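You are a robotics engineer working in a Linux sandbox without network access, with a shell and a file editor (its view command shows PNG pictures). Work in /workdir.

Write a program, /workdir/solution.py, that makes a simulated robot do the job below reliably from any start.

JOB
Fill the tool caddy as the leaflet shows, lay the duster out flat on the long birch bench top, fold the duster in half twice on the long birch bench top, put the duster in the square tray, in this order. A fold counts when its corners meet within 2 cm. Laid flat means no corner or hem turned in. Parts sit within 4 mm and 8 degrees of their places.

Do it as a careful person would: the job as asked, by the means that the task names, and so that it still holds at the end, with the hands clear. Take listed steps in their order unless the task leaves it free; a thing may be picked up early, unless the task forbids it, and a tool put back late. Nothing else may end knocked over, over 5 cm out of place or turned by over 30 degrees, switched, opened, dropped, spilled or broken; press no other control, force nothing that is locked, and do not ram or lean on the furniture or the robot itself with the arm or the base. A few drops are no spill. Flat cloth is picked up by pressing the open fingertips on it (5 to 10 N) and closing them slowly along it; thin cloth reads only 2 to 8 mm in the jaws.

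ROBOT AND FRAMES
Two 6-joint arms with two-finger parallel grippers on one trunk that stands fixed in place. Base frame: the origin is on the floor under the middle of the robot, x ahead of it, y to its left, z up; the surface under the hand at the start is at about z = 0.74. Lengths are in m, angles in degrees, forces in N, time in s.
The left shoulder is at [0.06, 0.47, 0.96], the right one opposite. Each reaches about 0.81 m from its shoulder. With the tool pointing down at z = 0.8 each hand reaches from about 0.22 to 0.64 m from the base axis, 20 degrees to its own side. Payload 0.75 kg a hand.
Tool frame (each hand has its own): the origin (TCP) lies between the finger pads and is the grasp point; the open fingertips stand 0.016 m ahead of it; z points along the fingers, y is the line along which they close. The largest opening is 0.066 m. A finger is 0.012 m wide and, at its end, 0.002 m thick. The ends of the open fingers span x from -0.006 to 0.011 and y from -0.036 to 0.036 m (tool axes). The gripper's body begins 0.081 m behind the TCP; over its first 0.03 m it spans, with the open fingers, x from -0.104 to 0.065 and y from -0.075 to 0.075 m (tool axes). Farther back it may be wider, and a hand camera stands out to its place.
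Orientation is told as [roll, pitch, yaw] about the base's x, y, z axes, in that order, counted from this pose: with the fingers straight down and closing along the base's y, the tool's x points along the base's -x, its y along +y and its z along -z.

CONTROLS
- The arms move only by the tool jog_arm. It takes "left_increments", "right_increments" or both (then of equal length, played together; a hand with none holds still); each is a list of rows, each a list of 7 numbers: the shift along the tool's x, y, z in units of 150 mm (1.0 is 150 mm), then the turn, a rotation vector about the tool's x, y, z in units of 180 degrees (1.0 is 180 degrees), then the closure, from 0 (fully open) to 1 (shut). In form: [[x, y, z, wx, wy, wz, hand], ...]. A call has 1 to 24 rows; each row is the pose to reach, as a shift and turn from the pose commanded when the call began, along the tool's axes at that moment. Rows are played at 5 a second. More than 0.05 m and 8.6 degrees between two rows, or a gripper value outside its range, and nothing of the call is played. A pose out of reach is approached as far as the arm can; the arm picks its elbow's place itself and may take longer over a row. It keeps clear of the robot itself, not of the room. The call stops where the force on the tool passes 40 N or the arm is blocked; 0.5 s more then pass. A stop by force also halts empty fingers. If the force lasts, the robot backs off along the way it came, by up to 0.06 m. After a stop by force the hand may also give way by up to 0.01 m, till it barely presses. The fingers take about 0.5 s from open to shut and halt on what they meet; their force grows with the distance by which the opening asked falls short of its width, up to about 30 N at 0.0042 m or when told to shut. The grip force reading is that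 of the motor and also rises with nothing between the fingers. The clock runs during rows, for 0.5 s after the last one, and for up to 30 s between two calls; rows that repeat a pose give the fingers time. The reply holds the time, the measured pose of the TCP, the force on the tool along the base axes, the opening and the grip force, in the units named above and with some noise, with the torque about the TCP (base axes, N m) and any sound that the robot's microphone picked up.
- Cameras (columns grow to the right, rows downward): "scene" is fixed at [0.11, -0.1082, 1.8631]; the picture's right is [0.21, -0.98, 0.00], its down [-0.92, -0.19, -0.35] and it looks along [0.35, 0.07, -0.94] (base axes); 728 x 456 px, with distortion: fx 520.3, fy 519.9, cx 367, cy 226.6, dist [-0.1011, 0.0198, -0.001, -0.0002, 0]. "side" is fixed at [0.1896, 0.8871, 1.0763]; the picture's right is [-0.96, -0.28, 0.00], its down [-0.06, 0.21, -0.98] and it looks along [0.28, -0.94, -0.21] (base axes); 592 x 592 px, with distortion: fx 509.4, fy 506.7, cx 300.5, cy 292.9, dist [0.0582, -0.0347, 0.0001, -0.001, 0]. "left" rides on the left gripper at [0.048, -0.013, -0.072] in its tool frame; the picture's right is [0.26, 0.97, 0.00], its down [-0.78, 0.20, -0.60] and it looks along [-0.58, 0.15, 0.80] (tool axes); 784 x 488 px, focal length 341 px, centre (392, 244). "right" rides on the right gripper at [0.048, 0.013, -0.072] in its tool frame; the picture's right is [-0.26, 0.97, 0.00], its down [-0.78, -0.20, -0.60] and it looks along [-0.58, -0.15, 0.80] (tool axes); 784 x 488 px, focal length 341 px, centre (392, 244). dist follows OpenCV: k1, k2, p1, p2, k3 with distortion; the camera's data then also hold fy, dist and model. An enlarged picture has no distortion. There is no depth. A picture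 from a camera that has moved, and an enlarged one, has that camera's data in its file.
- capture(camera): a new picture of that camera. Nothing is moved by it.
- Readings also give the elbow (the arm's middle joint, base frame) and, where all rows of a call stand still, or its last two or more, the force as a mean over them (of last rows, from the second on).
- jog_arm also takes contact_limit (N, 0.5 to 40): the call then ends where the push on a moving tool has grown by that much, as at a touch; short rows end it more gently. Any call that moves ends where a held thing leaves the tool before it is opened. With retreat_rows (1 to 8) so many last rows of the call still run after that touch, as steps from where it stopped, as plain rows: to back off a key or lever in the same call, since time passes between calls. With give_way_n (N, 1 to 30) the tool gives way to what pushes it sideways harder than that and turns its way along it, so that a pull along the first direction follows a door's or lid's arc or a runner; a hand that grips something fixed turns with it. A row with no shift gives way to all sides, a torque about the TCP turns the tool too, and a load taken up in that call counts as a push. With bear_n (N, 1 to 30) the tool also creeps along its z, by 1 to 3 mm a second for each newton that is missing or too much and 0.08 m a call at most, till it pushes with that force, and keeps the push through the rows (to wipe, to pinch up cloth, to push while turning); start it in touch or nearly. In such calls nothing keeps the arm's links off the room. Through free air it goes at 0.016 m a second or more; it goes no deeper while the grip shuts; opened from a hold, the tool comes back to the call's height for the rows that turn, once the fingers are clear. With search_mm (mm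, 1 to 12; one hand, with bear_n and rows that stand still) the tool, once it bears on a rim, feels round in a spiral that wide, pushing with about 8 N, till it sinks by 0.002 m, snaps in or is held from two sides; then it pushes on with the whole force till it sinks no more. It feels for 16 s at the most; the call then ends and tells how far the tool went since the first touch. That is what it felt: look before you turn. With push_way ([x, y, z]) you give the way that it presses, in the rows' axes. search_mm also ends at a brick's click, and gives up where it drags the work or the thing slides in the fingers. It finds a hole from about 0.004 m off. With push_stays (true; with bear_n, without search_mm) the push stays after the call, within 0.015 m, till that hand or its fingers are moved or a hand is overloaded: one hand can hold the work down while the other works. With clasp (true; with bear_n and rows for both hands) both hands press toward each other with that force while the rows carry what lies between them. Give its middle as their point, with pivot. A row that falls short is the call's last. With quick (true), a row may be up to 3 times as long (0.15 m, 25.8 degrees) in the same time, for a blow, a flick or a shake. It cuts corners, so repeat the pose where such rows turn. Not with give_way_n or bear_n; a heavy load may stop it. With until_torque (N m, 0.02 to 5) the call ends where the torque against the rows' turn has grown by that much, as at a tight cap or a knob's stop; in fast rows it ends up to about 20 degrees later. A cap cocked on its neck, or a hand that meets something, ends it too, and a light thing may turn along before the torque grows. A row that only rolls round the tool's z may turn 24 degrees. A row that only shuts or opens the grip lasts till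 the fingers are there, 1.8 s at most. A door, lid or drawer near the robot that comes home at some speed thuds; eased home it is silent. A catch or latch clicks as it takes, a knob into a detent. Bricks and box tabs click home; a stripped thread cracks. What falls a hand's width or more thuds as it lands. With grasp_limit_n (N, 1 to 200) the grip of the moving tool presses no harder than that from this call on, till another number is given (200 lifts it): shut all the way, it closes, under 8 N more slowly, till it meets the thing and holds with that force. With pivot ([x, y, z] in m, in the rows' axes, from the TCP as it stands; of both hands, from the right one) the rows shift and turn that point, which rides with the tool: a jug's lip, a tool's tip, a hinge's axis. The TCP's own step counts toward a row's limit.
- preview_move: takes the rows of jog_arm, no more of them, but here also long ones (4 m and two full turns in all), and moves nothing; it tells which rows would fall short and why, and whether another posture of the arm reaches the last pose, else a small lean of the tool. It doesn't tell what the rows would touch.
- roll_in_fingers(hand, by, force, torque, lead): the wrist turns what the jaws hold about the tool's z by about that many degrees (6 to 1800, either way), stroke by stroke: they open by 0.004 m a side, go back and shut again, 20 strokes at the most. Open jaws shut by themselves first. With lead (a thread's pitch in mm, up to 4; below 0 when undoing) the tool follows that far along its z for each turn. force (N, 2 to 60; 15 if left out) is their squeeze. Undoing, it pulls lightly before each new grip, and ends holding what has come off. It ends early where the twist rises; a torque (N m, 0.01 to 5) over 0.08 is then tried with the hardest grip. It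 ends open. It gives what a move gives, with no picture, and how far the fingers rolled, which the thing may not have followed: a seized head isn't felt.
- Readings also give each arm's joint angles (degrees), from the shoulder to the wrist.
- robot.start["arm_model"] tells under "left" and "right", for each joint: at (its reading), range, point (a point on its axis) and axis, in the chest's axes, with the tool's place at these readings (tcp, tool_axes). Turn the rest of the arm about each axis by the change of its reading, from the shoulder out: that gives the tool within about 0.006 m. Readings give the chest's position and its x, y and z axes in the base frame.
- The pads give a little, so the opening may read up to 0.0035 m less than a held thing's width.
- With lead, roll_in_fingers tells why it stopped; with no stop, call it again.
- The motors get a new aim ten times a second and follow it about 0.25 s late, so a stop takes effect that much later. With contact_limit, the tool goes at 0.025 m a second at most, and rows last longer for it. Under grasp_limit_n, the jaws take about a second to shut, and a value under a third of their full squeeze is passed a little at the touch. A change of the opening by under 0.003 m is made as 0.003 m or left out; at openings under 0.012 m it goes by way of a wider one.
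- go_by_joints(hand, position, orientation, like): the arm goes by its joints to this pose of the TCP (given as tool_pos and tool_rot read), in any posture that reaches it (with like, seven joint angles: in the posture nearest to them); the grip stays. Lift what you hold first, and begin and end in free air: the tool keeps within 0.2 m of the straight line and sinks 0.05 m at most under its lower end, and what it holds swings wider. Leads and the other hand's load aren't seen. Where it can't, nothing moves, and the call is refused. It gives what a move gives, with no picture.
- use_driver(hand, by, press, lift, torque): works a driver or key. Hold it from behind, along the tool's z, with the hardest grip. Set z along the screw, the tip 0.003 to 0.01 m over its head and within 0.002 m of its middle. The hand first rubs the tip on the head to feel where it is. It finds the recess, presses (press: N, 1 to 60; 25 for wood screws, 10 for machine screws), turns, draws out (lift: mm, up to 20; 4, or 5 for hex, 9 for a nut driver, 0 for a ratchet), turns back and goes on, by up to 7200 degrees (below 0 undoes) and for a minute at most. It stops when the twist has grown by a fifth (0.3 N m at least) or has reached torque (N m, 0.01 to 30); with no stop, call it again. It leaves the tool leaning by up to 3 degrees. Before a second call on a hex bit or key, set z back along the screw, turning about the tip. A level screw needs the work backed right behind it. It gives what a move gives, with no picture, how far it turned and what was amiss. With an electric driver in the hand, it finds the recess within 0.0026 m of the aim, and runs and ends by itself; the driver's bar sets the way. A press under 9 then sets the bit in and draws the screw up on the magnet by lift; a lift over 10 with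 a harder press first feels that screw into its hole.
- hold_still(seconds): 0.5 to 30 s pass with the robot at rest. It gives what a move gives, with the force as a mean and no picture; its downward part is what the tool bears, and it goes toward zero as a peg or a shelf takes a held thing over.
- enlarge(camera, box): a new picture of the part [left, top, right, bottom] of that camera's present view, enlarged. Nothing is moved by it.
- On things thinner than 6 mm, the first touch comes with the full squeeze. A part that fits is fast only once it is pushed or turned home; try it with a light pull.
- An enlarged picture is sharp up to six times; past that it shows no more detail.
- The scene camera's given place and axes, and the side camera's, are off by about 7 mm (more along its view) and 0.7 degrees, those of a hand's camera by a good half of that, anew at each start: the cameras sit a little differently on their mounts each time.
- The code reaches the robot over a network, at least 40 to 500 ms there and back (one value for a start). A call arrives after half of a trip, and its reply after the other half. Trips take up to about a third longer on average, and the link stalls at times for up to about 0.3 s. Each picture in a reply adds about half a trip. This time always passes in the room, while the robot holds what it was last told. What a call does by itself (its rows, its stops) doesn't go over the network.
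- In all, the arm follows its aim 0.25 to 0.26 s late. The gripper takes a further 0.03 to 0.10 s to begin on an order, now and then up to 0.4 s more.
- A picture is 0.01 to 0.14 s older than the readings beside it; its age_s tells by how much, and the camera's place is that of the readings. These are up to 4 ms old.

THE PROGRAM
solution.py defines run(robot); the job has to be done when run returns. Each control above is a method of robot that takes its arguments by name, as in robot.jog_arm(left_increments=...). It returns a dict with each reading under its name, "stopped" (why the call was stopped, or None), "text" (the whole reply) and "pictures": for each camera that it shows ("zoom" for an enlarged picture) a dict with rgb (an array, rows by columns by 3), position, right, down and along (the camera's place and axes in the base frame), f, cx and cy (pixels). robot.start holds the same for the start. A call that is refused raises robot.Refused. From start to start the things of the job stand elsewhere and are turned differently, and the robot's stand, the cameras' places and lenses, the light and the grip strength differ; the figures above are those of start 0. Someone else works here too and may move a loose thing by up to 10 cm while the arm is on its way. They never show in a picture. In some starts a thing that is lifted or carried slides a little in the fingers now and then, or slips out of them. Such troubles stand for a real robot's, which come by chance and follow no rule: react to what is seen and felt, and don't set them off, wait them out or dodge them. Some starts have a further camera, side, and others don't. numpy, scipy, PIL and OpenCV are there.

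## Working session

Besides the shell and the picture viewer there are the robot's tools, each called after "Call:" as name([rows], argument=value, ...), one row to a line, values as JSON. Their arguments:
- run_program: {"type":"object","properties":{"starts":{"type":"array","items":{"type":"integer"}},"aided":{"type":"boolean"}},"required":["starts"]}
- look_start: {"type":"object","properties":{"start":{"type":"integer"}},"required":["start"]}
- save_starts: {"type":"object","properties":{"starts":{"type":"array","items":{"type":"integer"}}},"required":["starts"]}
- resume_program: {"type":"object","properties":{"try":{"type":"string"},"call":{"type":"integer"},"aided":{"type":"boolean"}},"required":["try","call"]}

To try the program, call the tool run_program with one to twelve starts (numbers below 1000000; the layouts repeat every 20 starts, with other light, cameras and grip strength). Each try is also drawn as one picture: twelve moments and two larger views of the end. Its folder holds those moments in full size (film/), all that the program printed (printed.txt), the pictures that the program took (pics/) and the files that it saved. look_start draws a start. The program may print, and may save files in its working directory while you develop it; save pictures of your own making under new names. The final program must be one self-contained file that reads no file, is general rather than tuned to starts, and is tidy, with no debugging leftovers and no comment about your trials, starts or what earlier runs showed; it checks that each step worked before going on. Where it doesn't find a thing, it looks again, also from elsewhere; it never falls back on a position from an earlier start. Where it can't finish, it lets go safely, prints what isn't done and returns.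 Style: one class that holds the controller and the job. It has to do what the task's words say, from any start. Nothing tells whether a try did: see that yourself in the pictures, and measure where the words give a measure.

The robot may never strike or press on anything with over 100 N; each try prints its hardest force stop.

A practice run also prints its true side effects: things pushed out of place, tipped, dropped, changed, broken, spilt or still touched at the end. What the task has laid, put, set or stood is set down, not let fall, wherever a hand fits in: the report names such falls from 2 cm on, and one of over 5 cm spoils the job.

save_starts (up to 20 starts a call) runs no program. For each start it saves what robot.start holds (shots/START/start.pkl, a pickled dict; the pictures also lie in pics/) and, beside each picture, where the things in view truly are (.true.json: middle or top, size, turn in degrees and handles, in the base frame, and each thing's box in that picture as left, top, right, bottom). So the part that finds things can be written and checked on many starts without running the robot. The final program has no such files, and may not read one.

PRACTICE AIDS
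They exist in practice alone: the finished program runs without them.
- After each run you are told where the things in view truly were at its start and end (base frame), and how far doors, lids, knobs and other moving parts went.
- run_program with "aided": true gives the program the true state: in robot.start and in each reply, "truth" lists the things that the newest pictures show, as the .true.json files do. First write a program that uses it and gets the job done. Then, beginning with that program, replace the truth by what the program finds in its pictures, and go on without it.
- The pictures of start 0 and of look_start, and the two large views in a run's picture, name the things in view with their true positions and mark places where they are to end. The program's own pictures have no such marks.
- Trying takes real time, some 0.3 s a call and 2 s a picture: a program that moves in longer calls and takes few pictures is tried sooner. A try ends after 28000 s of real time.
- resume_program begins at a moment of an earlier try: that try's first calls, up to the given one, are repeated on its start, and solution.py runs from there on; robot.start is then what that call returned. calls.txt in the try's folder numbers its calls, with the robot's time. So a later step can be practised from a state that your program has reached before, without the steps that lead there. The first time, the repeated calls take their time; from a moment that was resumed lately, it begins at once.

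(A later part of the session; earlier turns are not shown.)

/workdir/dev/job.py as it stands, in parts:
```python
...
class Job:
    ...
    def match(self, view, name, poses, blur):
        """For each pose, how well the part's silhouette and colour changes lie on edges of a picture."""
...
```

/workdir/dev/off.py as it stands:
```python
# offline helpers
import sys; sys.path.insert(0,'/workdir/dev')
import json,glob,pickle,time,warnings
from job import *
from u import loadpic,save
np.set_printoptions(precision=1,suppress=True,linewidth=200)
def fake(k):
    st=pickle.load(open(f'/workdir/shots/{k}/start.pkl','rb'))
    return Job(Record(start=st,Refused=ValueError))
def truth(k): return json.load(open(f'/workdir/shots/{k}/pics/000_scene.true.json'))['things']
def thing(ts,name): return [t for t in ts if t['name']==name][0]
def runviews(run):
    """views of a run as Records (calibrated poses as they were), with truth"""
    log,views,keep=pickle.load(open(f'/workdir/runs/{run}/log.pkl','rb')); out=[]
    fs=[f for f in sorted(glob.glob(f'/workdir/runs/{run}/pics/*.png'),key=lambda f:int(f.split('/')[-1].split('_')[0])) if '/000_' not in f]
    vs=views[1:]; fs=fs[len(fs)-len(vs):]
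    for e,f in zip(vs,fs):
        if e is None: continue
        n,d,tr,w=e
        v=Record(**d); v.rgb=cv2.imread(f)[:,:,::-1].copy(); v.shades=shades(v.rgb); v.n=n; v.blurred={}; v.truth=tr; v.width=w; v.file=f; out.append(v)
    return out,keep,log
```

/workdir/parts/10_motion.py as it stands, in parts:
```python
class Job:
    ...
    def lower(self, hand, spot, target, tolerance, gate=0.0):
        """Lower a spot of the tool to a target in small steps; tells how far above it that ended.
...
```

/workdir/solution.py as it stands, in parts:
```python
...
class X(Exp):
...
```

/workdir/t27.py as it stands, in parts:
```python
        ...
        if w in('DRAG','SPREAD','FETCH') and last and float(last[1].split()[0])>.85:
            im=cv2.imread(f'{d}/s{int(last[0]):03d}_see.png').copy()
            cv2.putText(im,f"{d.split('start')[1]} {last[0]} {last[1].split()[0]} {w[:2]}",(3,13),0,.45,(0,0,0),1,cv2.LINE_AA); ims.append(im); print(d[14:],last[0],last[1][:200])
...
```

```bash
cd /workdir && cat t29.py; cat det.py; grep -h "fold1" runs/073_*/out.txt | cut -c1-200
```

```text
import sys,glob,re,cv2,ast,numpy as np
ims=[]; key=sys.argv[2]
for d in sorted(glob.glob(f'runs/{sys.argv[1]}_*')):
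    last=None; im=None
    for l in open(d+'/out.txt'):
        m=re.match(r'\[(\d+) .*?\] (\S+) ?(.*)',l)
        if not m: continue
        n,w,rest=m.groups()
        if w=='held' and '[[' in rest: last=n
        if w==key and '[' in rest: im=cv2.imread(f'{d}/s{int(last):03d}_held.png')[190:,:].copy()
        if w=='MEET':
            C=np.array(ast.literal_eval(rest[rest.index('[['):]))
            if rest.startswith('flat'):
                near=np.argsort(C[:,0])[:2]; far=np.argsort(C[:,0])[2:]
                od=[far[C[far,1].argmin()],near[C[near,1].argmin()],near[C[near,1].argmax()],far[C[far,1].argmax()]]
            if rest.startswith('fold_away') and im is not None:
                C=C[od]; cv2.putText(im,f"{d.split('start')[1]} {last} e {C[1,0]-C[0,0]} {C[2,0]-C[3,0]}",(3,243),0,.6,(0,0,255),1,cv2.LINE_AA); ims.append(im); im=None
cols=4; h,w=ims[0].shape[:2]; M=np.zeros((-(-len(ims)//cols)*h,cols*w,3),np.uint8)
for i,im in enumerate(ims): M[i//cols*h:,i%cols*w:][:im.shape[0],:im.shape[1]]=im[:h,:w]
cv2.imwrite('v/a.png',M)
# det.py RUNPAT tags cols cell_mm: rectified closeups
import sys; sys.path.insert(0,'/workdir/dev')
from off import *
import os
def load(f):
    tag,v,c,C=pickle.load(open(f,'rb')); v=Record(**v); v.shades=shades(v.rgb); return tag,v,Record(**c),C
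def files(pats,tags): return [f for p in pats.split(',') for f in sorted(glob.glob(f'/workdir/runs/{p}/d*.pkl')) if f.split('_')[-1][:-4] in tags.split(',')]
def rect(v,mid,half,cell,z=.745):
    g=ground(mid[:2]-half,mid[:2]+half,z,cell)[::-1,::-1]
    return g,np.ascontiguousarray(np.nan_to_num(sample(v.rgb.astype(np.float32),project(v,g))).astype(np.uint8))
def sheet(ims,cols):
    h=max(i.shape[0] for i in ims); w=max(i.shape[1] for i in ims); M=np.zeros((-(-len(ims)//cols)*h,cols*w,3),np.uint8)
    for i,im in enumerate(ims): M[i//cols*h:,i%cols*w:][:im.shape[0],:im.shape[1]]=im
    os.path.exists("/workdir/v/a.png") and os.remove("/workdir/v/a.png")
    cv2.imwrite('/workdir/v/a.png',M[:,:,::-1])
def pix(v,g,p):
    eye=v.pose[:3,3]; q=eye+(p-eye)*(g[0,0,2]-eye[2])/(p[2]-eye[2]); cell=g[0,0,0]-g[1,0,0]
    return (int((g[0,0,1]-q[1])/cell),int((g[0,0,0]-q[0])/cell))
if __name__=='__main__':
    ims=[]; cell=float(sys.argv[4])/1000
    for f in files(sys.argv[1],sys.argv[2]):
        tag,v,c,C=load(f); g,t=rect(v,c.middle,np.array([.1,.175 if tag[-1]=='1' else .11]),cell)
        for i,p in enumerate(C): q=pix(v,g,p); cv2.circle(t,q,2,(255,0,0),-1); cv2.putText(t,str(i),(q[0]+4,q[1]+4),0,.45,(255,0,0),1)
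        cv2.putText(t,f.split('start')[1].replace('/d',' ')[:-4]+f' {c.share:.2f} {(c.sides*1000).round().astype(int)}',(3,13),0,.45,(0,0,0),1,cv2.LINE_AA); ims.append(t)
    sheet(ims,int(sys.argv[3]))
[367 644s 805r] fold1 l tip [186.  37.   7.] corner [ 14. -32.   5.] r tip [171. 247.   9.] corner [ 9. 33. 14.]
[647 1338s 1938r] fold1 l tip [181.  50.   8.] corner [ 12. -19.  -7.] r tip [182. 261.   8.] corner [-6. 13. 22.]
[585 1329s 1882r] fold1 l tip [127.  19.  10.] corner [ -6. -19.  20.] r tip [103. 232.   9.] corner [-5. 28. 16.]
[731 1700s 2545r] fold1 l tip [127.  48.   9.] corner [ 15. -20.  -8.] r tip [113. 259.   9.] corner [ 7. 33.  3.]
[941 2218s 3350r] fold1 l tip [138.  48.  11.] corner [ -8. -26.  -3.] r tip [115. 248.   8.] corner [ 2. 39. 12.]
[355 647s 826r] fold1 l tip [170.  34.  11.] corner [ -9. -27.  16.] r tip [154. 244.   8.] corner [ 5. 40.  8.]
[510 1023s 1415r] fold1 l tip [172.  30.   9.] corner [  1. -25.  -3.] r tip [161. 232.   8.] corner [ 5. 39.  6.]
[704 1469s 2300r] fold1 l tip [138.  46.  11.] corner [  8. -29.   7.] r tip [122. 249.   9.] corner [11. 19. 17.]
[913 1943s 3137r] fold1 l tip [106.  46.   9.] corner [ -7. -29.   6.] r tip [ 94. 253.  10.] corner [-11.  29.  -3.]
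[358 755s 948r] fold1 l tip [185.  20.   9.] corner [ -4. -30.  11.] r tip [168. 231.  10.] corner [-4. 31. 23.]
[876 2306s 3128r] fold1 l tip [165.  43.  13.] corner [ 15. -35.   6.] r tip [145. 235.  10.] corner [-19.  40.   8.]
[672 1745s 2770r] fold1 l tip [186.  18.  10.] corner [ -1. -31.  -4.] r tip [170. 236.   9.] corner [-7. 24. -8.]
[304 505s 673r] fold1 l tip [195.  24.  13.] corner [  3. -33.  -7.] r tip [160. 236.   6.] corner [ 7. 34. 19.]
[513 990s 1594r] fold1 l tip [173.  54.   5.] corner [ 20. -27.  12.] r tip [154. 264.   9.] corner [ 3. 26.  9.]
[668 1378s 2313r] fold1 l tip [168.  51.  10.] corner [ 25. -32.  10.] r tip [162. 257.   8.] corner [-11.  23.   7.]
[361 738s 847r] fold1 l tip [124.  45.  11.] corner [ 14. -29.  -8.] r tip [100. 260.   7.] corner [-22.  14.  -2.]
[422 946s 1302r] fold1 l tip [169.  27.  11.] corner [-13. -14.  -6.] r tip [170. 242.  10.] corner [-0.  7. 21.]
[780 1908s 2938r] fold1 l tip [170.  58.  10.] corner [ -2. -37.   0.] r tip [169. 267.  10.] corner [ 3. 10. 34.]
[482 979s 1430r] fold1 l tip [116.  63.  11.] corner [ 17. -32.   1.] r tip [105. 271.   8.] corner [ 6. 27. 17.]
[619 1357s 2018r] fold1 l tip [137.  15.  12.] corner [  5. -15. -10.] r tip [103. 219.  10.] corner [ 7. 36. 15.]
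[867 1993s 3163r] fold1 l tip [121.  24.   7.] corner [ -4. -17.  21.] r tip [117. 234.   9.] corner [ 1. 34. 10.]
```

```bash
cd /workdir && python t29.py 073 under2 && python -c "
import cv2; print(cv2.imread('v/a.png').shape)"
```

```text
Traceback (most recent call last):
  File "/workdir/t29.py", line 19, in <module>
    for i,im in enumerate(ims): M[i//cols*h:,i%cols*w:][:im.shape[0],:im.shape[1]]=im[:h,:w]
                                ~~~~~~~~~~~~~~~~~~~~~~~^^^^^^^^^^^^^^^^^^^^^^^^^^^
ValueError: could not broadcast input array from shape (250,390,3) into shape (251,390,3)
```

View /workdir/v/a.png

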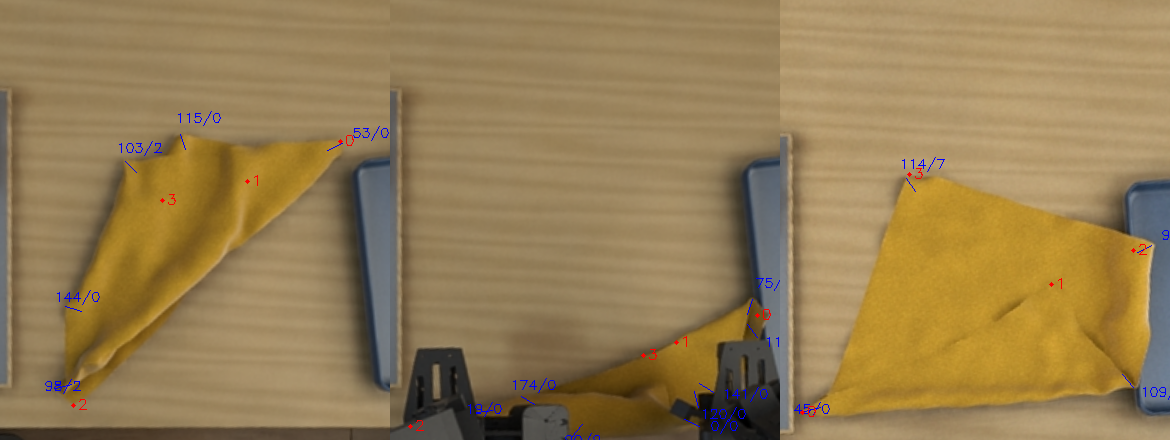

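```bash
cd /workdir && sed -i 's/\[190:,:\]/[190:440,:390]/' t29.py && python t29.py 073 under2 && python -c "
import cv2; print(cv2.imread('v/a.png').shape)"
```

```text
(1500, 1560, 3)
```

View /workdir/v/a.png

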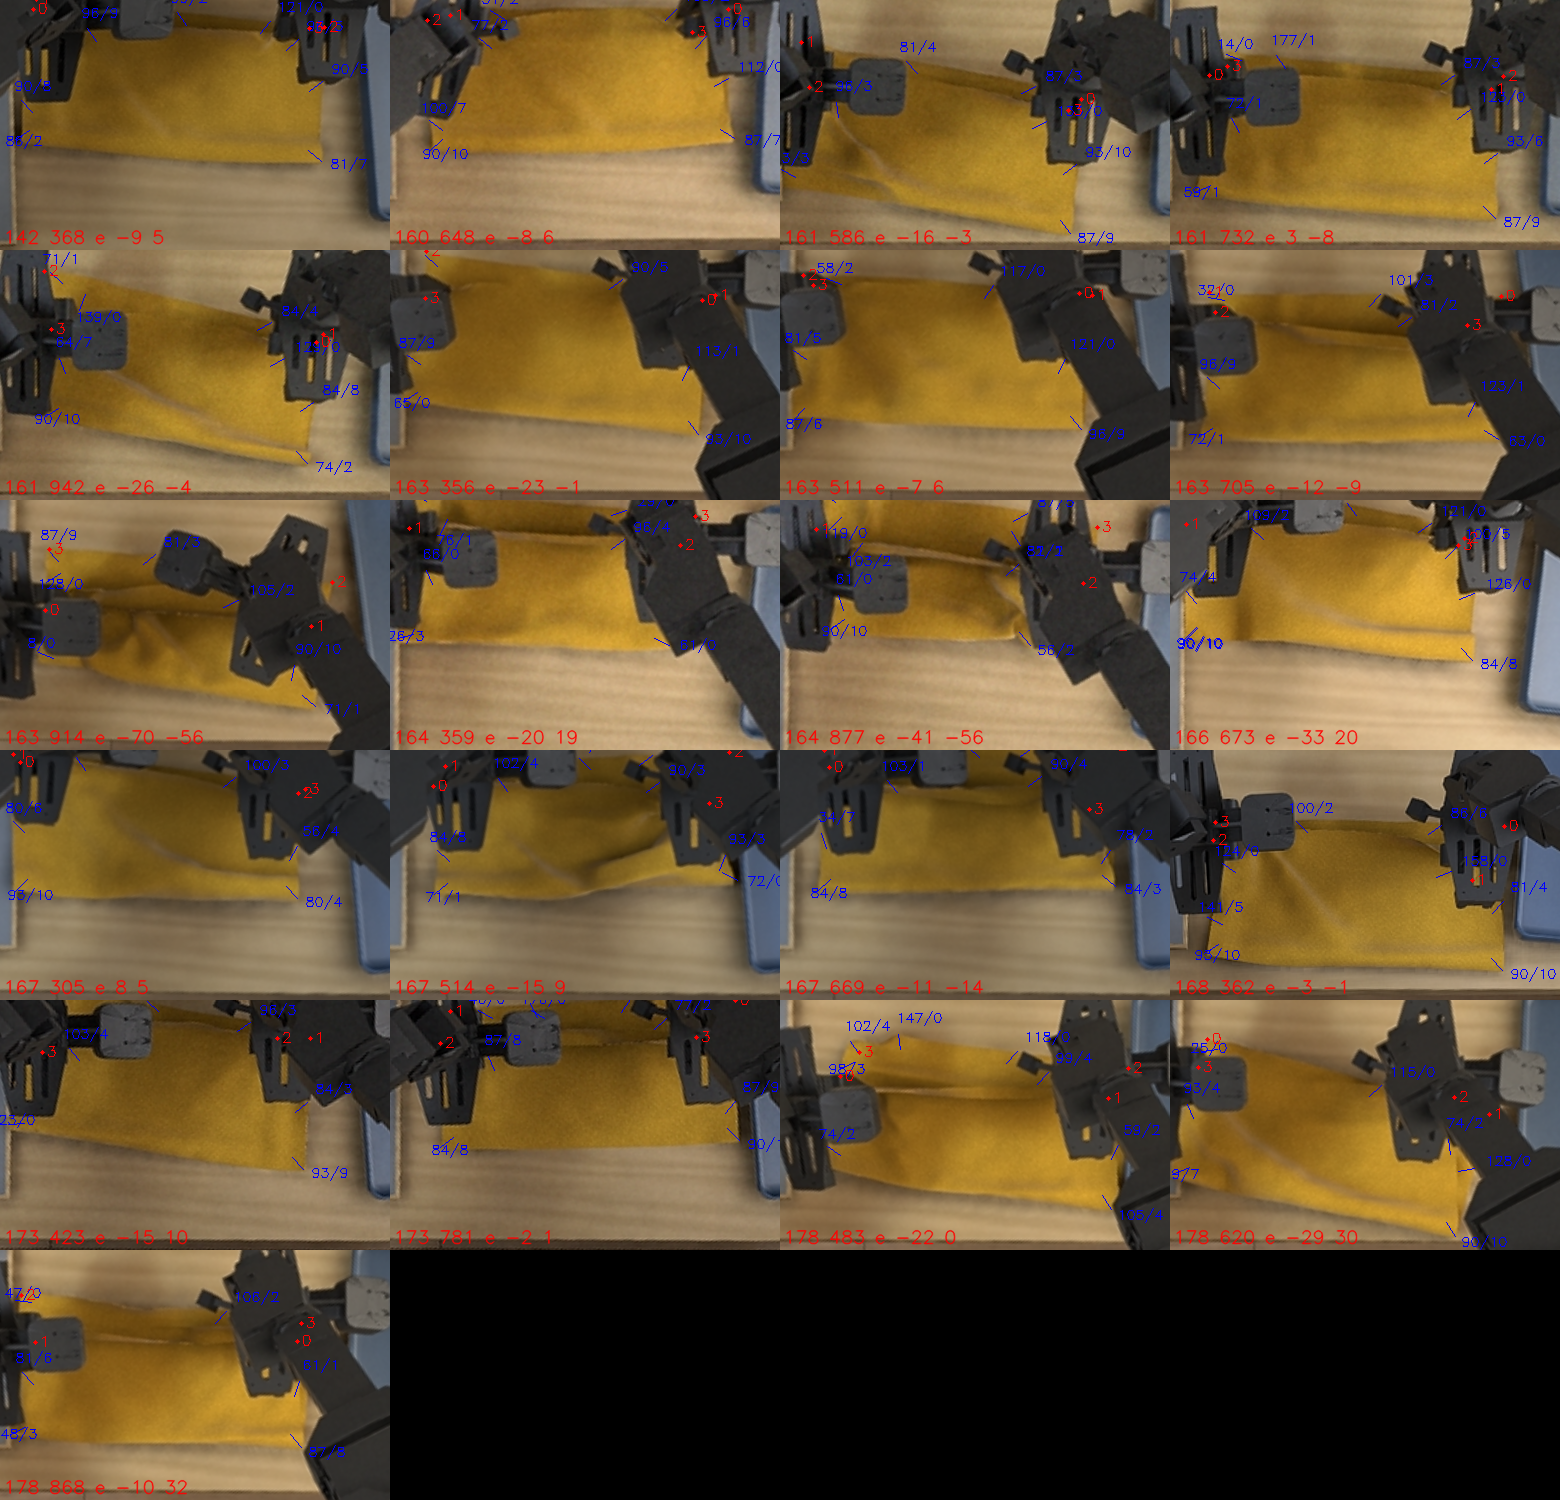

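```bash
cd /workdir && cat > t41.py <<'E'
# fold-1: true far corners before the lay / at 'under' / after advance, tips, and estimated ends
import sys,glob,re,ast,numpy as np
np.set_printoptions(linewidth=200)
for pat in sys.argv[1].split(','):
  for d in sorted(glob.glob(f'runs/{pat}_*')):
    H=[]; od=None
    for l in open(d+'/out.txt'):
        m=re.match(r'\[(\d+) .*?\] (\S+) ?(.*)',l)
        if not m: continue
        n,w,rest=m.groups()
        if w=='MEET' and rest.startswith('flat'):
            C=np.array(ast.literal_eval(rest[rest.index('[['):])); H=[]; C0=C
            near=np.argsort(C[:,0])[:2]; far=np.argsort(C[:,0])[2:]
            od=[far[C[far,1].argmin()],near[C[near,1].argmin()],near[C[near,1].argmax()],far[C[far,1].argmax()]]
        if w=='held' and '[[' in rest and od is not None:
            C=np.array(ast.literal_eval(rest[rest.index('[['):rest.index(']]')+2]))[od]
            q=rest[rest.index('quad')+5:]; Q=np.array(ast.literal_eval(q[:q.index(']]')+2])); H.append((int(n),C,Q))
        if w=='under' and 'drift' in rest: k=len(H); dr=re.search(r'drift \[(.*?)\]',rest)[1].split()
        if w=='fold1': T=np.array([[float(x) for x in t.split()] for t in re.findall(r'tip \[(.*?)\]',rest)]).astype(int)
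        if w=='MEET' and rest.startswith('raw1'):
            C=np.array(ast.literal_eval(rest[rest.index('[['):]))[od]
            a,b=H[k-2],H[k-1]
            f=lambda x:'%d,%d'%tuple(x[:2])
            print(d[5:8],d.split('start')[1],a[0],'flatY',C0[od][:,1].tolist(),'far',f(a[1][0]),f(a[1][3]),'est-true',f(a[2][3]-a[1][0,:2]),f(a[2][2]-a[1][3,:2]),'| move',f(b[1][0]-a[1][0]),f(b[1][3]-a[1][3]),'then',f(C[0]-b[1][0]),f(C[3]-b[1][3]),'| tipY',T[:,1]-a[1][[0,3],1],'d',*[round(float(x)) for x in dr],'e',f(C[1]-C[0]),f(C[2]-C[3]))
E
python t41.py 072,073 | cut -c1-190
```

```text
072 138 632 flatY [8, 10, 282, 294] far 149,29 129,312 est-true -2,-4 1,8 | move -6,2 5,3 then 15,5 7,0 | tipY [ 40 -37] d -1 12 e -18,-2 -22,-16
072 140 514 flatY [-5, -4, 279, 285] far 196,11 174,299 est-true 3,-3 1,4 | move -9,2 9,3 then 6,1 9,3 | tipY [ 39 -43] d -4 12 e -4,-3 -86,-58
072 140 624 flatY [-9, -2, 289, 286] far 187,7 195,300 est-true 3,-4 0,1 | move 0,0 -1,0 then -3,-1 11,0 | tipY [ 36 -40] d 5 3 e -8,0 -2,-8
072 141 406 flatY [-7, 25, 306, 274] far 154,2 140,280 est-true 6,-5 3,7 | move 22,-1 -8,-1 then 4,1 -1,1 | tipY [ 37 -34] d 12 4 e -16,4 -4,4
072 143 523 flatY [19, -3, 285, 308] far 140,21 143,305 est-true 3,-10 3,2 | move -8,1 18,-1 then -9,-3 14,-3 | tipY [ 36 -36] d -5 12 e -8,-1 -15,-1
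072 144 354 flatY [2, 7, 297, 296] far 157,-1 146,290 est-true 2,0 1,2 | move 0,0 -2,0 then 15,2 1,2 | tipY [ 40 -39] d 4 5 e -3,7 1,2
072 144 704 flatY [-10, 16, 302, 270] far 163,-15 155,263 est-true 3,-3 17,14 | move 8,-4 -13,-8 then 0,0 -2,-1 | tipY [ 33 -33] d 10 -4 e -3,14 -8,-5
072 145 372 flatY [-11, 2, 283, 278] far 170,7 161,292 est-true 0,-7 1,0 | move 2,-1 -4,0 then 2,-1 1,0 | tipY [ 38 -40] d 0 -4 e -12,4 -9,-2
072 146 505 flatY [-24, 21, 304, 244] far 178,-13 180,265 est-true 5,-1 9,11 | move 3,-2 -15,-1 then 8,1 14,-3 | tipY [ 37 -33] d 4 -5 e -51,2 -1,-8
072 147 355 flatY [-7, 6, 289, 286] far 194,-1 191,291 est-true 6,0 2,3 | move 6,0 -2,-1 then 17,-1 -2,1 | tipY [ 43 -41] d 12 -5 e -6,18 -23,-5
072 147 472 flatY [-8, 20, 305, 281] far 196,19 183,311 est-true 6,-5 4,0 | move 0,0 -1,0 then 9,1 -1,0 | tipY [ 40 -43] d 12 -5 e 0,-1 -9,-10
072 148 426 flatY [11, 7, 294, 299] far 148,23 148,309 est-true 1,-10 1,4 | move -6,0 2,1 then -5,-3 17,-3 | tipY [ 36 -36] d -2 5 e -28,7 -12,0
072 153 417 flatY [-15, 13, 298, 273] far 194,-7 190,278 est-true 1,-1 0,6 | move -2,-4 11,-3 then -5,-3 15,-5 | tipY [ 36 -40] d 2 8 e -13,15 -1,-5
072 153 588 flatY [-10, 5, 296, 280] far 187,-18 166,269 est-true 1,-2 9,6 | move 1,-1 -2,-2 then 6,-2 0,-1 | tipY [ 36 -38] d 12 -5 e 4,6 -14,6
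073 142 364 flatY [-5, 10, 296, 284] far 192,5 186,294 est-true 1,1 3,6 | move 2,0 -5,0 then 13,1 0,1 | tipY [ 32 -47] d 7 0 e -11,-6 4,-7
073 160 644 flatY [19, 19, 287, 300] far 192,29 197,308 est-true 6,-15 4,1 | move 0,0 0,0 then 3,-2 2,1 | tipY [ 21 -47] d 10 7 e -7,-20 -1,-25
073 161 582 flatY [7, -2, 285, 288] far 142,-8 121,272 est-true 3,1 4,10 | move 2,-4 -9,-1 then 20,2 0,2 | tipY [ 27 -40] d 8 -3 e -24,5 -2,-11
073 161 728 flatY [5, 6, 294, 281] far 137,21 134,301 est-true 2,-4 1,4 | move -1,0 -2,0 then 3,7 1,3 | tipY [ 27 -42] d 4 -3 e 3,-21 -11,-8
073 161 938 flatY [-26, 6, 282, 262] far 161,13 142,299 est-true 6,1 4,5 | move 15,-1 -17,-5 then 8,1 1,2 | tipY [ 35 -51] d 12 -5 e -53,14 -4,-7
073 163 352 flatY [-12, 3, 284, 277] far 172,2 166,292 est-true 0,-1 3,2 | move 4,-1 -5,-1 then 26,6 3,6 | tipY [ 32 -48] d 6 6 e -19,-9 1,-12
073 163 507 flatY [-3, 16, 289, 287] far 169,-3 171,283 est-true 3,-4 0,4 | move 5,-1 -8,0 then 6,-1 1,2 | tipY [ 33 -51] d 7 1 e -5,7 6,-13
073 163 701 flatY [6, 5, 283, 300] far 139,10 132,301 est-true 0,-4 5,0 | move -2,0 3,1 then 26,0 27,2 | tipY [ 36 -52] d 1 7 e -12,2 -10,-20
073 163 910 flatY [9, -10, 271, 297] far 155,19 129,304 est-true 2,-5 8,0 | move 3,0 -3,0 then -6,-3 0,1 | tipY [ 27 -51] d 6 12 e -53,-8 -51,-19
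073 164 355 flatY [-3, 9, 293, 282] far 192,-11 192,276 est-true 3,-2 1,4 | move 2,-2 -5,0 then 20,1 6,0 | tipY [ 31 -45] d 5 7 e -22,-7 16,-12
073 164 873 flatY [-6, 26, 294, 282] far 193,1 190,288 est-true 13,2 2,4 | move 11,2 -7,0 then 17,7 -2,1 | tipY [ 42 -53] d 12 12 e -40,23 -55,-12
073 166 669 flatY [-15, 7, 291, 243] far 193,4 178,262 est-true 5,-6 23,28 | move 15,-2 -15,-3 then 16,-2 0,0 | tipY [ 14 -26] d 12 -5 e -33,-12 16,13
073 167 301 flatY [18, 7, 294, 299] far 193,-4 180,279 est-true 7,-5 4,3 | move 2,-1 -8,-2 then 3,-4 -1,1 | tipY [ 28 -43] d 12 -5 e 10,-4 0,1
073 167 510 flatY [-2, 7, 292, 282] far 186,25 194,311 est-true 6,-5 1,2 | move -2,0 11,-1 then 10,0 2,-1 | tipY [ 29 -47] d 4 12 e -11,-9 -47,-22
073 167 665 flatY [-1, 8, 294, 288] far 184,15 196,305 est-true 1,-4 2,2 | move 0,0 1,0 then 26,0 20,-1 | tipY [ 36 -48] d 10 3 e -14,0 -18,-17
073 168 358 flatY [1, 21, 310, 293] far 129,11 128,301 est-true 6,31 4,-25 | move -6,3 6,2 then 14,1 -1,3 | tipY [ 34 -41] d 0 4 e -7,-3 -3,-8
073 173 419 flatY [-9, 2, 290, 271] far 193,2 187,281 est-true 2,-1 8,10 | move 11,-2 -16,-1 then 22,5 1,4 | tipY [ 25 -39] d 12 -5 e -31,-1 10,-8
073 173 777 flatY [6, -4, 279, 289] far 191,30 196,312 est-true 5,-9 3,5 | move -5,0 5,1 then 4,-3 9,1 | tipY [ 28 -45] d 2 8 e -24,-8 -7,-32
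073 178 479 flatY [12, 6, 292, 293] far 130,45 137,319 est-true 17,-17 2,-1 | move 5,-2 0,0 then 22,8 4,0 | tipY [ 18 -48] d 12 6 e -23,-24 -8,-16
073 178 616 flatY [-13, 17, 298, 277] far 140,12 124,300 est-true 5,-3 3,-61 | move 12,-6 -25,-10 then 17,2 -5,0 | tipY [  3 -81] d 12 -5 e -27,-14 31,-31
073 178 864 flatY [1, 16, 298, 280] far 144,-3 143,276 est-true 4,-3 10,9 | move 7,-5 -10,-6 then 7,-1 0,1 | tipY [ 27 -42] d 8 -5 e -55,15 -27,-4
```

```bash
cd /workdir && cat > t42.py <<'E'
# fold-1: decomposition of the final error per hand
import sys,glob,re,ast,numpy as np
np.set_printoptions(linewidth=200,precision=1,suppress=True)
R=[]
for pat in sys.argv[1].split(','):
  for d in sorted(glob.glob(f'runs/{pat}_*')):
    od=None; raw=None
    for l in open(d+'/out.txt'):
        m=re.match(r'\[(\d+) .*?\] (\S+) ?(.*)',l)
        if not m: continue
        n,w,rest=m.groups()
        if w=='MEET': C=np.array(ast.literal_eval(rest[rest.index('[['):]))
        if w=='MEET' and rest.startswith('flat'):
            near=np.argsort(C[:,0])[:2]; far=np.argsort(C[:,0])[2:]
            od=[far[C[far,1].argmin()],near[C[near,1].argmin()],near[C[near,1].argmax()],far[C[far,1].argmax()]]
        if w=='held' and '[[' in rest and od is not None: Hd=np.array(ast.literal_eval(rest[rest.index('[['):rest.index(']]')+2]))[od]
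        if w=='hems' and rest.endswith(']\n'[:-1]): hems=np.array(rest.strip('[]').split(),float)
        if w=='under' and 'drift' in rest: u,dr,adv=[np.array(x.split(),float) for x in re.findall(r'\[(.*?)\]',rest)]; H1=Hd
        if w=='under2' and '[' in rest: u2=np.array(rest.strip('[]').split(),float); H2=Hd
        if w=='fold1': T=np.array([[float(x) for x in t.split()] for t in re.findall(r'tip \[(.*?)\]',rest)])
        if w=='MEET' and rest.startswith('raw1'): raw=C[od]
        if w=='MEET' and rest.startswith('fold_away') and raw is not None:
            C=C[od]
            # far hem level with the tips
            f=lambda X:np.interp(T[:,1],X[[0,3],1],X[[0,3],0])
            t=lambda X:np.interp(T[:,1],X[[1,2],1],X[[1,2],0])
            drag=f(H2)-f(H1); gap=T[:,0]-f(H2); e=C[[1,2],0]-C[[0,3],0]; em=t(C)-f(C)
            for k in (0,1): R.append((k,hems[k],gap[k],u2[k]+drag[k],drag[k],adv[k],e[k],em[k],(f(raw)-f(H2))[k],T[k,2],hems.mean(),gap.mean(),(u2+drag).mean()))
            if len(sys.argv)>2: print(d[5:8],d.split('start')[1],n,'hems',hems,'gap',gap,'u',u2+drag,'drag',drag,'e',e,'eff',e-gap)
            raw=None
R=np.array(R); ok=np.abs(R[:,6])<40; R=R[ok]; print(len(R),'of',len(ok),'e mean/sd',R[:,6].mean(),R[:,6].std())
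N='k hems gap u drag adv e em rel z mhems mgap mu'.split()
for y in ('e','em'):
  for xs in (['gap'],['gap','hems'],['u'],['gap','hems','u'],['gap','hems','u','mu'],['gap','hems','u','mu','mgap','mhems']):
    A=np.c_[R[:,[N.index(x) for x in xs]],np.ones(len(R))]; b=R[:,N.index(y)]; c=np.linalg.lstsq(A,b,rcond=None)[0]; r=b-A@c
    print(y,xs,np.round(c,2).tolist(),'sd %.1f mad %.1f'%(r.std(),1.48*np.median(np.abs(r))))
E
python t42.py 072,073 v | cut -c1-170
```

```text
072 138 661 hems [8.6 8.2] gap [-32.9 -30.6] u [147.1 150.6] drag [14.1  7.3] e [-17 -14] eff [15.9 16.6]
072 140 548 hems [-1. 28.] gap [-12.6 -61.5] u [146.3 143.7] drag [8.2 8.9] e [ -4 -81] eff [  8.6 -19.5]
072 140 653 hems [12.8 11.7] gap [-20.  -18.8] u [149.8 149. ] drag [2.1 8.7] e [-7 -1] eff [13.  17.8]
072 141 440 hems [4.7 9.1] gap [-50.5 -18.1] u [135.9 150.6] drag [ 5.5 -0.1] e [-12  -2] eff [38.5 16.1]
072 143 559 hems [ 8.3 13.6] gap [-27.4 -50.5] u [146.  150.1] drag [ 1.8 12.1] e [ -7 -15] eff [20.4 35.5]
072 144 381 hems [12.5  9.4] gap [-16.5 -10.7] u [150.3 147.5] drag [13.2  3. ] e [-1  3] eff [15.5 13.7]
072 144 731 hems [12.8 12.8] gap [-34.4 -15.1] u [148.2 138.8] drag [5.3 1.5] e [ 1 11] eff [35.4 26.1]
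072 145 399 hems [11.4  7.5] gap [-25.8 -24.2] u [146.4 145.3] drag [1.8 1.1] e [-12  -6] eff [13.8 18.2]
072 146 532 hems [ 8.3 13.2] gap [-36.6 -27. ] u [152.4 143.6] drag [13.9 12.1] e [1 9] eff [37.6 36. ]
072 147 397 hems [2.3 9.4] gap [-12.5 -33.2] u [147.  131.5] drag [14.1  0.7] e [ -4 -16] eff [ 8.5 17.2]
072 147 507 hems [-4.5  7.3] gap [ -9.9 -31.5] u [149.1 138.1] drag [ 5.8 -0.6] e [ -4 -10] eff [ 5.9 21.5]
072 148 472 hems [ 9.  12.2] gap [-21.5 -30.7] u [144.5 149.5] drag [ 0.5 14.7] e [-26 -11] eff [-4.5 19.7]
072 153 454 hems [12.  17.6] gap [-29.1 -56.7] u [151.3 146.8] drag [ 2.8 11.8] e [-7  1] eff [22.1 57.7]
072 153 625 hems [13.7 10.6] gap [ -3.7 -28.9] u [150.2 119.2] drag [ 5.8 -0.1] e [  4 -21] eff [7.7 7.9]
073 142 395 hems [6.5 8.1] gap [-21.  -14.8] u [152.4 144.9] drag [14.4  2.7] e [-9  5] eff [12.  19.8]
073 160 681 hems [15.8 15.1] gap [-13.3 -16.1] u [143.8 143.5] drag [2. 2.] e [-8  6] eff [ 5.3 22.1]
073 161 616 hems [8.3 8.7] gap [-34.5 -15.1] u [151.  143.8] drag [21.   1.7] e [-16  -3] eff [18.5 12.1]
073 161 762 hems [ 7.9 12.7] gap [-15.3 -21.6] u [137.4 142.7] drag [6.7 2. ] e [ 3 -8] eff [18.3 13.6]
073 161 972 hems [8.4 8.6] gap [-42.5 -20.4] u [147.  141.2] drag [11.1  2.1] e [-26  -4] eff [16.5 16.4]
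073 163 386 hems [13.9 18. ] gap [-34.  -18.1] u [154.3 150.5] drag [29.7  8.6] e [-23  -1] eff [11.  17.1]
073 163 534 hems [7.2 7.5] gap [-9.6 -6.6] u [145.9 142.4] drag [8.9 2.6] e [-7  6] eff [ 2.6 12.6]
073 163 741 hems [10.  19.7] gap [-28.4 -40.9] u [149.3 150.5] drag [29.6 27.6] e [-12  -9] eff [16.4 31.9]
073 163 949 hems [21.6 15.2] gap [-51.  -38.1] u [120.3 141.6] drag [2.  0.4] e [-70 -56] eff [-19.  -17.9]
073 164 395 hems [11.  11.5] gap [-31.4 -29.1] u [153.8 146.5] drag [23.2  9. ] e [-20  19] eff [11.4 48.1]
073 164 907 hems [10.5 20.5] gap [-49.8 -44.1] u [144.3 136.7] drag [13.8  2.2] e [-41 -56] eff [  8.8 -11.9]
073 166 703 hems [ 2.  11.3] gap [-33.    1.7] u [146.4 139.4] drag [13.8  1.3] e [-33  20] eff [ 0.  18.3]
073 167 331 hems [15.   9.7] gap [  0.1 -14.9] u [142.9 114.1] drag [ 2.2 -0.5] e [8 5] eff [ 7.9 19.9]
073 167 554 hems [10.2 19.6] gap [-22.3 -50.9] u [136.1 133.1] drag [9.1 3.3] e [-15   9] eff [ 7.3 59.9]
073 167 707 hems [20.6 22.1] gap [-42.4 -50.5] u [150.5 144.2] drag [24.7 17.7] e [-11 -14] eff [31.4 36.5]
073 168 387 hems [10.  20.6] gap [-13.5 -33.8] u [148.6 143.3] drag [13.3  1.4] e [-3 -1] eff [10.5 32.8]
073 173 463 hems [18.   9.3] gap [-52.5  -7.9] u [155.4 147.9] drag [20.7  2.4] e [-15  10] eff [37.5 17.9]
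073 173 815 hems [15.8 15.9] gap [-28.9 -37.3] u [145.7 147.8] drag [11.5  7.7] e [-2  1] eff [26.9 38.3]
073 178 523 hems [19.1 22.6] gap [-40.3 -38.9] u [141.3 145.6] drag [21.1  7.2] e [-22   0] eff [18.3 38.9]
073 178 656 hems [0.5 9.9] gap [-31.4 -10.2] u [146.2 141.2] drag [18.1  1. ] e [-29  30] eff [ 2.4 40.2]
073 178 904 hems [10.7  5.2] gap [-39.8 -21.9] u [145.8 131.6] drag [11.8  3.6] e [-10  32] eff [29.8 53.9]
65 of 70 e mean/sd -4.8307692307692305 12.569277845689074
e ['gap'] [0.42, 6.05] sd 11.2 mad 9.1
e ['gap', 'hems'] [0.53, 0.73, 0.86] sd 10.7 mad 7.3
e ['u'] [-0.36, 47.43] sd 12.3 mad 10.4
e ['gap', 'hems', 'u'] [0.52, 0.75, -0.3, 43.86] sd 10.4 mad 6.1
e ['gap', 'hems', 'u', 'mu'] [0.54, 0.75, -0.47, 0.34, 19.89] sd 10.4 mad 7.5
e ['gap', 'hems', 'u', 'mu', 'mgap', 'mhems'] [0.81, 1.6, -0.54, 0.26, -0.62, -1.46, 38.61] sd 9.5 mad 8.4
em ['gap'] [0.32, 3.59] sd 10.0 mad 8.5
em ['gap', 'hems'] [0.43, 0.68, -1.21] sd 9.4 mad 7.5
em ['u'] [-0.38, 49.9] sd 10.6 mad 10.6
em ['gap', 'hems', 'u'] [0.41, 0.69, -0.34, 46.72] sd 9.1 mad 7.3
em ['gap', 'hems', 'u', 'mu'] [0.42, 0.69, -0.38, 0.09, 40.33] sd 9.1 mad 7.2
em ['gap', 'hems', 'u', 'mu', 'mgap', 'mhems'] [0.59, 1.5, -0.42, 0.06, -0.39, -1.34, 51.43] sd 8.5 mad 7.6
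```

```bash
cd /workdir && cat > t43.py <<'E'
# sheet of 'see' pictures just before each MARK it with share>0.9
import sys,glob,re,cv2,numpy as np
ims=[]
for d in sys.argv[1].split(','):
    d='runs/'+d; last=None
    for l in open(d+'/out.txt'):
        m=re.match(r'\[(\d+) .*?\] (\S+) ?(.*)',l)
        if not m: continue
        n,w,rest=m.groups()
        if w=='see': last=(n,rest)
        if w in('SPREAD','FETCH','DRAG') and last and float(last[1].split()[0])>.9:
            im=cv2.imread(f'{d}/s{int(last[0]):03d}_see.png')[70:440,:390].copy()
            cv2.putText(im,d.split('start')[1]+' '+last[0]+' '+' '.join(last[1][last[1].index('sides')+6:].split()).replace('gaps',''),(2,14),0,.5,(0,0,0),1,cv2.LINE_AA); ims.append(im)
ims=ims[::int(sys.argv[2])][:16]
cols=4; h,w=ims[0].shape[:2]; M=np.zeros((-(-len(ims)//cols)*h,cols*w,3),np.uint8)
for i,im in enumerate(ims): M[i//cols*h:,i%cols*w:][:im.shape[0],:im.shape[1]]=im[:h,:w]
cv2.imwrite('v/a.png',M); print(len(ims))
E
python t43.py 073_start142,073_start160,073_start164 2
```

```text
14
```

View /workdir/v/a.png

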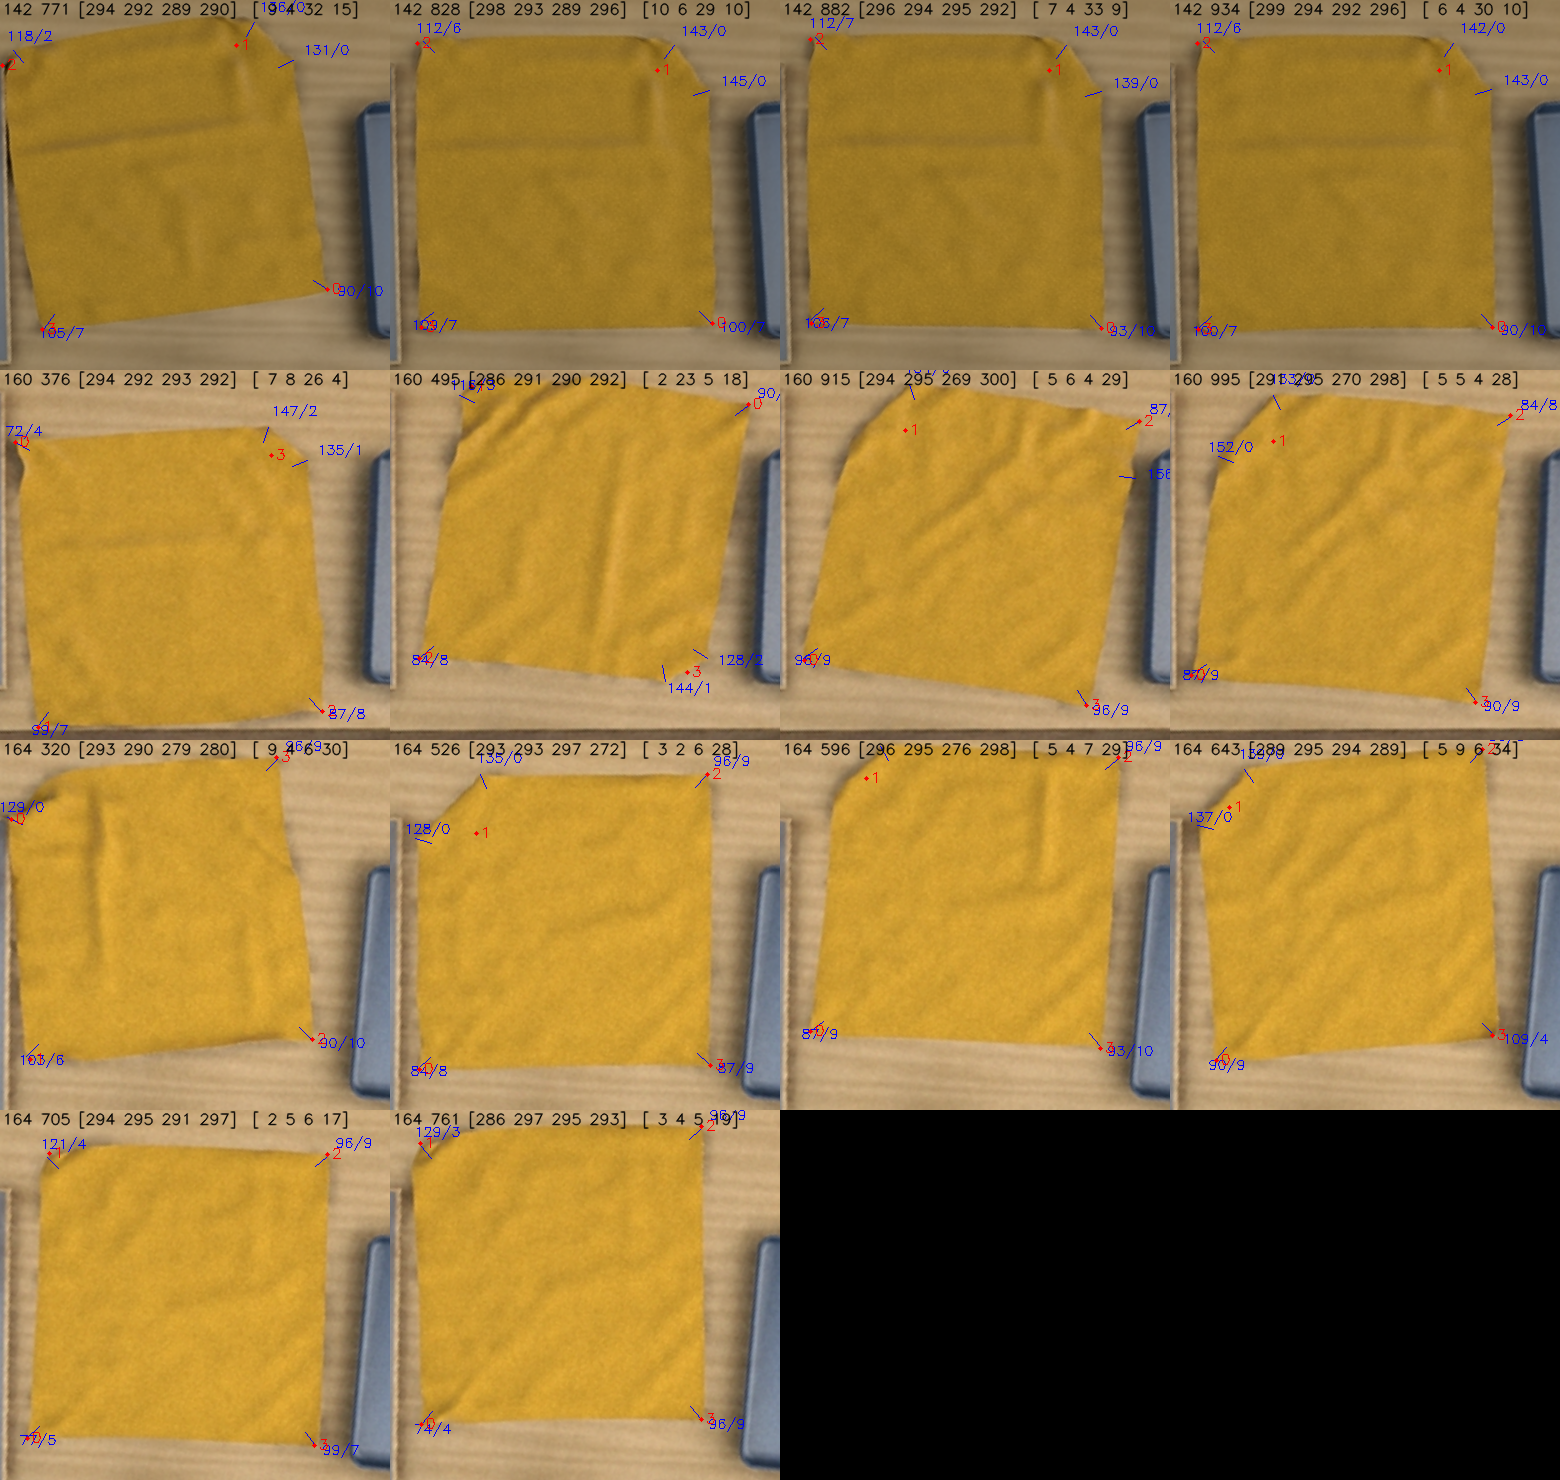

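```bash
cd /workdir && cat > t44.py <<'E'
# what follows a nearly flat reject
import sys,glob,re,ast,numpy as np,collections
np.set_printoptions(linewidth=200,precision=1,suppress=True)
T=collections.defaultdict(list)
for pat in sys.argv[1].split(','):
  for d in sorted(glob.glob(f'runs/{pat}_*')):
    ev=[]; last=None
    for l in open(d+'/out.txt'):
        m=re.match(r'\[(\d+) (\d+)s.*?\] (\S+) ?(.*)',l)
        if not m: continue
        n,t,w,rest=m.groups(); t=int(t)
        if w=='see' and 'gaps' in rest:
            last=(float(rest.split()[0]),np.array(rest[rest.index('gaps')+6:].strip('] ').split(),int),np.array(rest[rest.index('sides')+7:rest.index('gaps')].strip('] ').split(),int))
        if w in('SPREAD','FETCH','DRAG'): ev.append([w,t,last,[]])
        if w=='pinch' and ev: ev[-1][3].append(rest.split()[2])
        if w=='MARK' and rest.startswith('flat'): ev.append(['FLAT',t,last,[]])
    for i,e in enumerate(ev):
        if e[0]!='FLAT' and e[2] and e[2][0]>.8:
            same=i and ev[i-1][0]=='SPREAD' and set(ev[i-1][3])==set(e[3])
            nxt=[x[0][0] +x[0][1].lower() for x in ev[i+1:i+3]]
            k=next((j for j in range(i+1,len(ev)) if ev[j][0]=='FLAT'),None)
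            g=e[2][1]; kind='near' if g[:2].max()>=14 else 'far' if g[2:].max()>=14 else 'short'
            T[(e[0],'same' if same and e[0]=='SPREAD' else '',kind)].append((k-i if k else 0,' '.join(nxt)))
for k,v in sorted(T.items()): print(k,len(v),'steps to flat',[x[0] for x in v], collections.Counter(x[1][:2] for x in v).most_common())
E
python t44.py 070,071,072,073
```

```text
('DRAG', '', 'far') 1 steps to flat [11] [('Sp', 1)]
('DRAG', '', 'near') 2 steps to flat [0, 0] [('Sp', 1), ('Dr', 1)]
('DRAG', '', 'short') 2 steps to flat [3, 0] [('Sp', 1), ('Dr', 1)]
('FETCH', '', 'far') 10 steps to flat [2, 6, 0, 0, 0, 8, 11, 8, 2, 3] [('Sp', 6), ('Dr', 3), ('Fe', 1)]
('FETCH', '', 'near') 12 steps to flat [3, 2, 0, 0, 8, 3, 2, 3, 0, 0, 4, 3] [('Sp', 9), ('Fe', 2), ('Dr', 1)]
('FETCH', '', 'short') 6 steps to flat [0, 2, 2, 0, 2, 2] [('Sp', 4), ('', 2)]
('SPREAD', '', 'far') 6 steps to flat [0, 4, 10, 9, 7, 1] [('Fe', 2), ('Sp', 2), ('', 1), ('Fl', 1)]
('SPREAD', '', 'near') 3 steps to flat [0, 13, 1] [('', 1), ('Sp', 1), ('Fl', 1)]
('SPREAD', '', 'short') 3 steps to flat [1, 0, 0] [('Fl', 1), ('Sp', 1), ('', 1)]
('SPREAD', 'same', 'far') 23 steps to flat [0, 0, 0, 0, 0, 0, 0, 9, 0, 0, 0, 0, 0, 0, 12, 1, 11, 6, 5, 4, 3, 5, 2] [('Sp', 17), ('Fe', 4), ('', 1), ('Fl', 1)]
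('SPREAD', 'same', 'near') 2 steps to flat [0, 12] [('Dr', 2)]
('SPREAD', 'same', 'short') 1 steps to flat [0] [('Sp', 1)]
```

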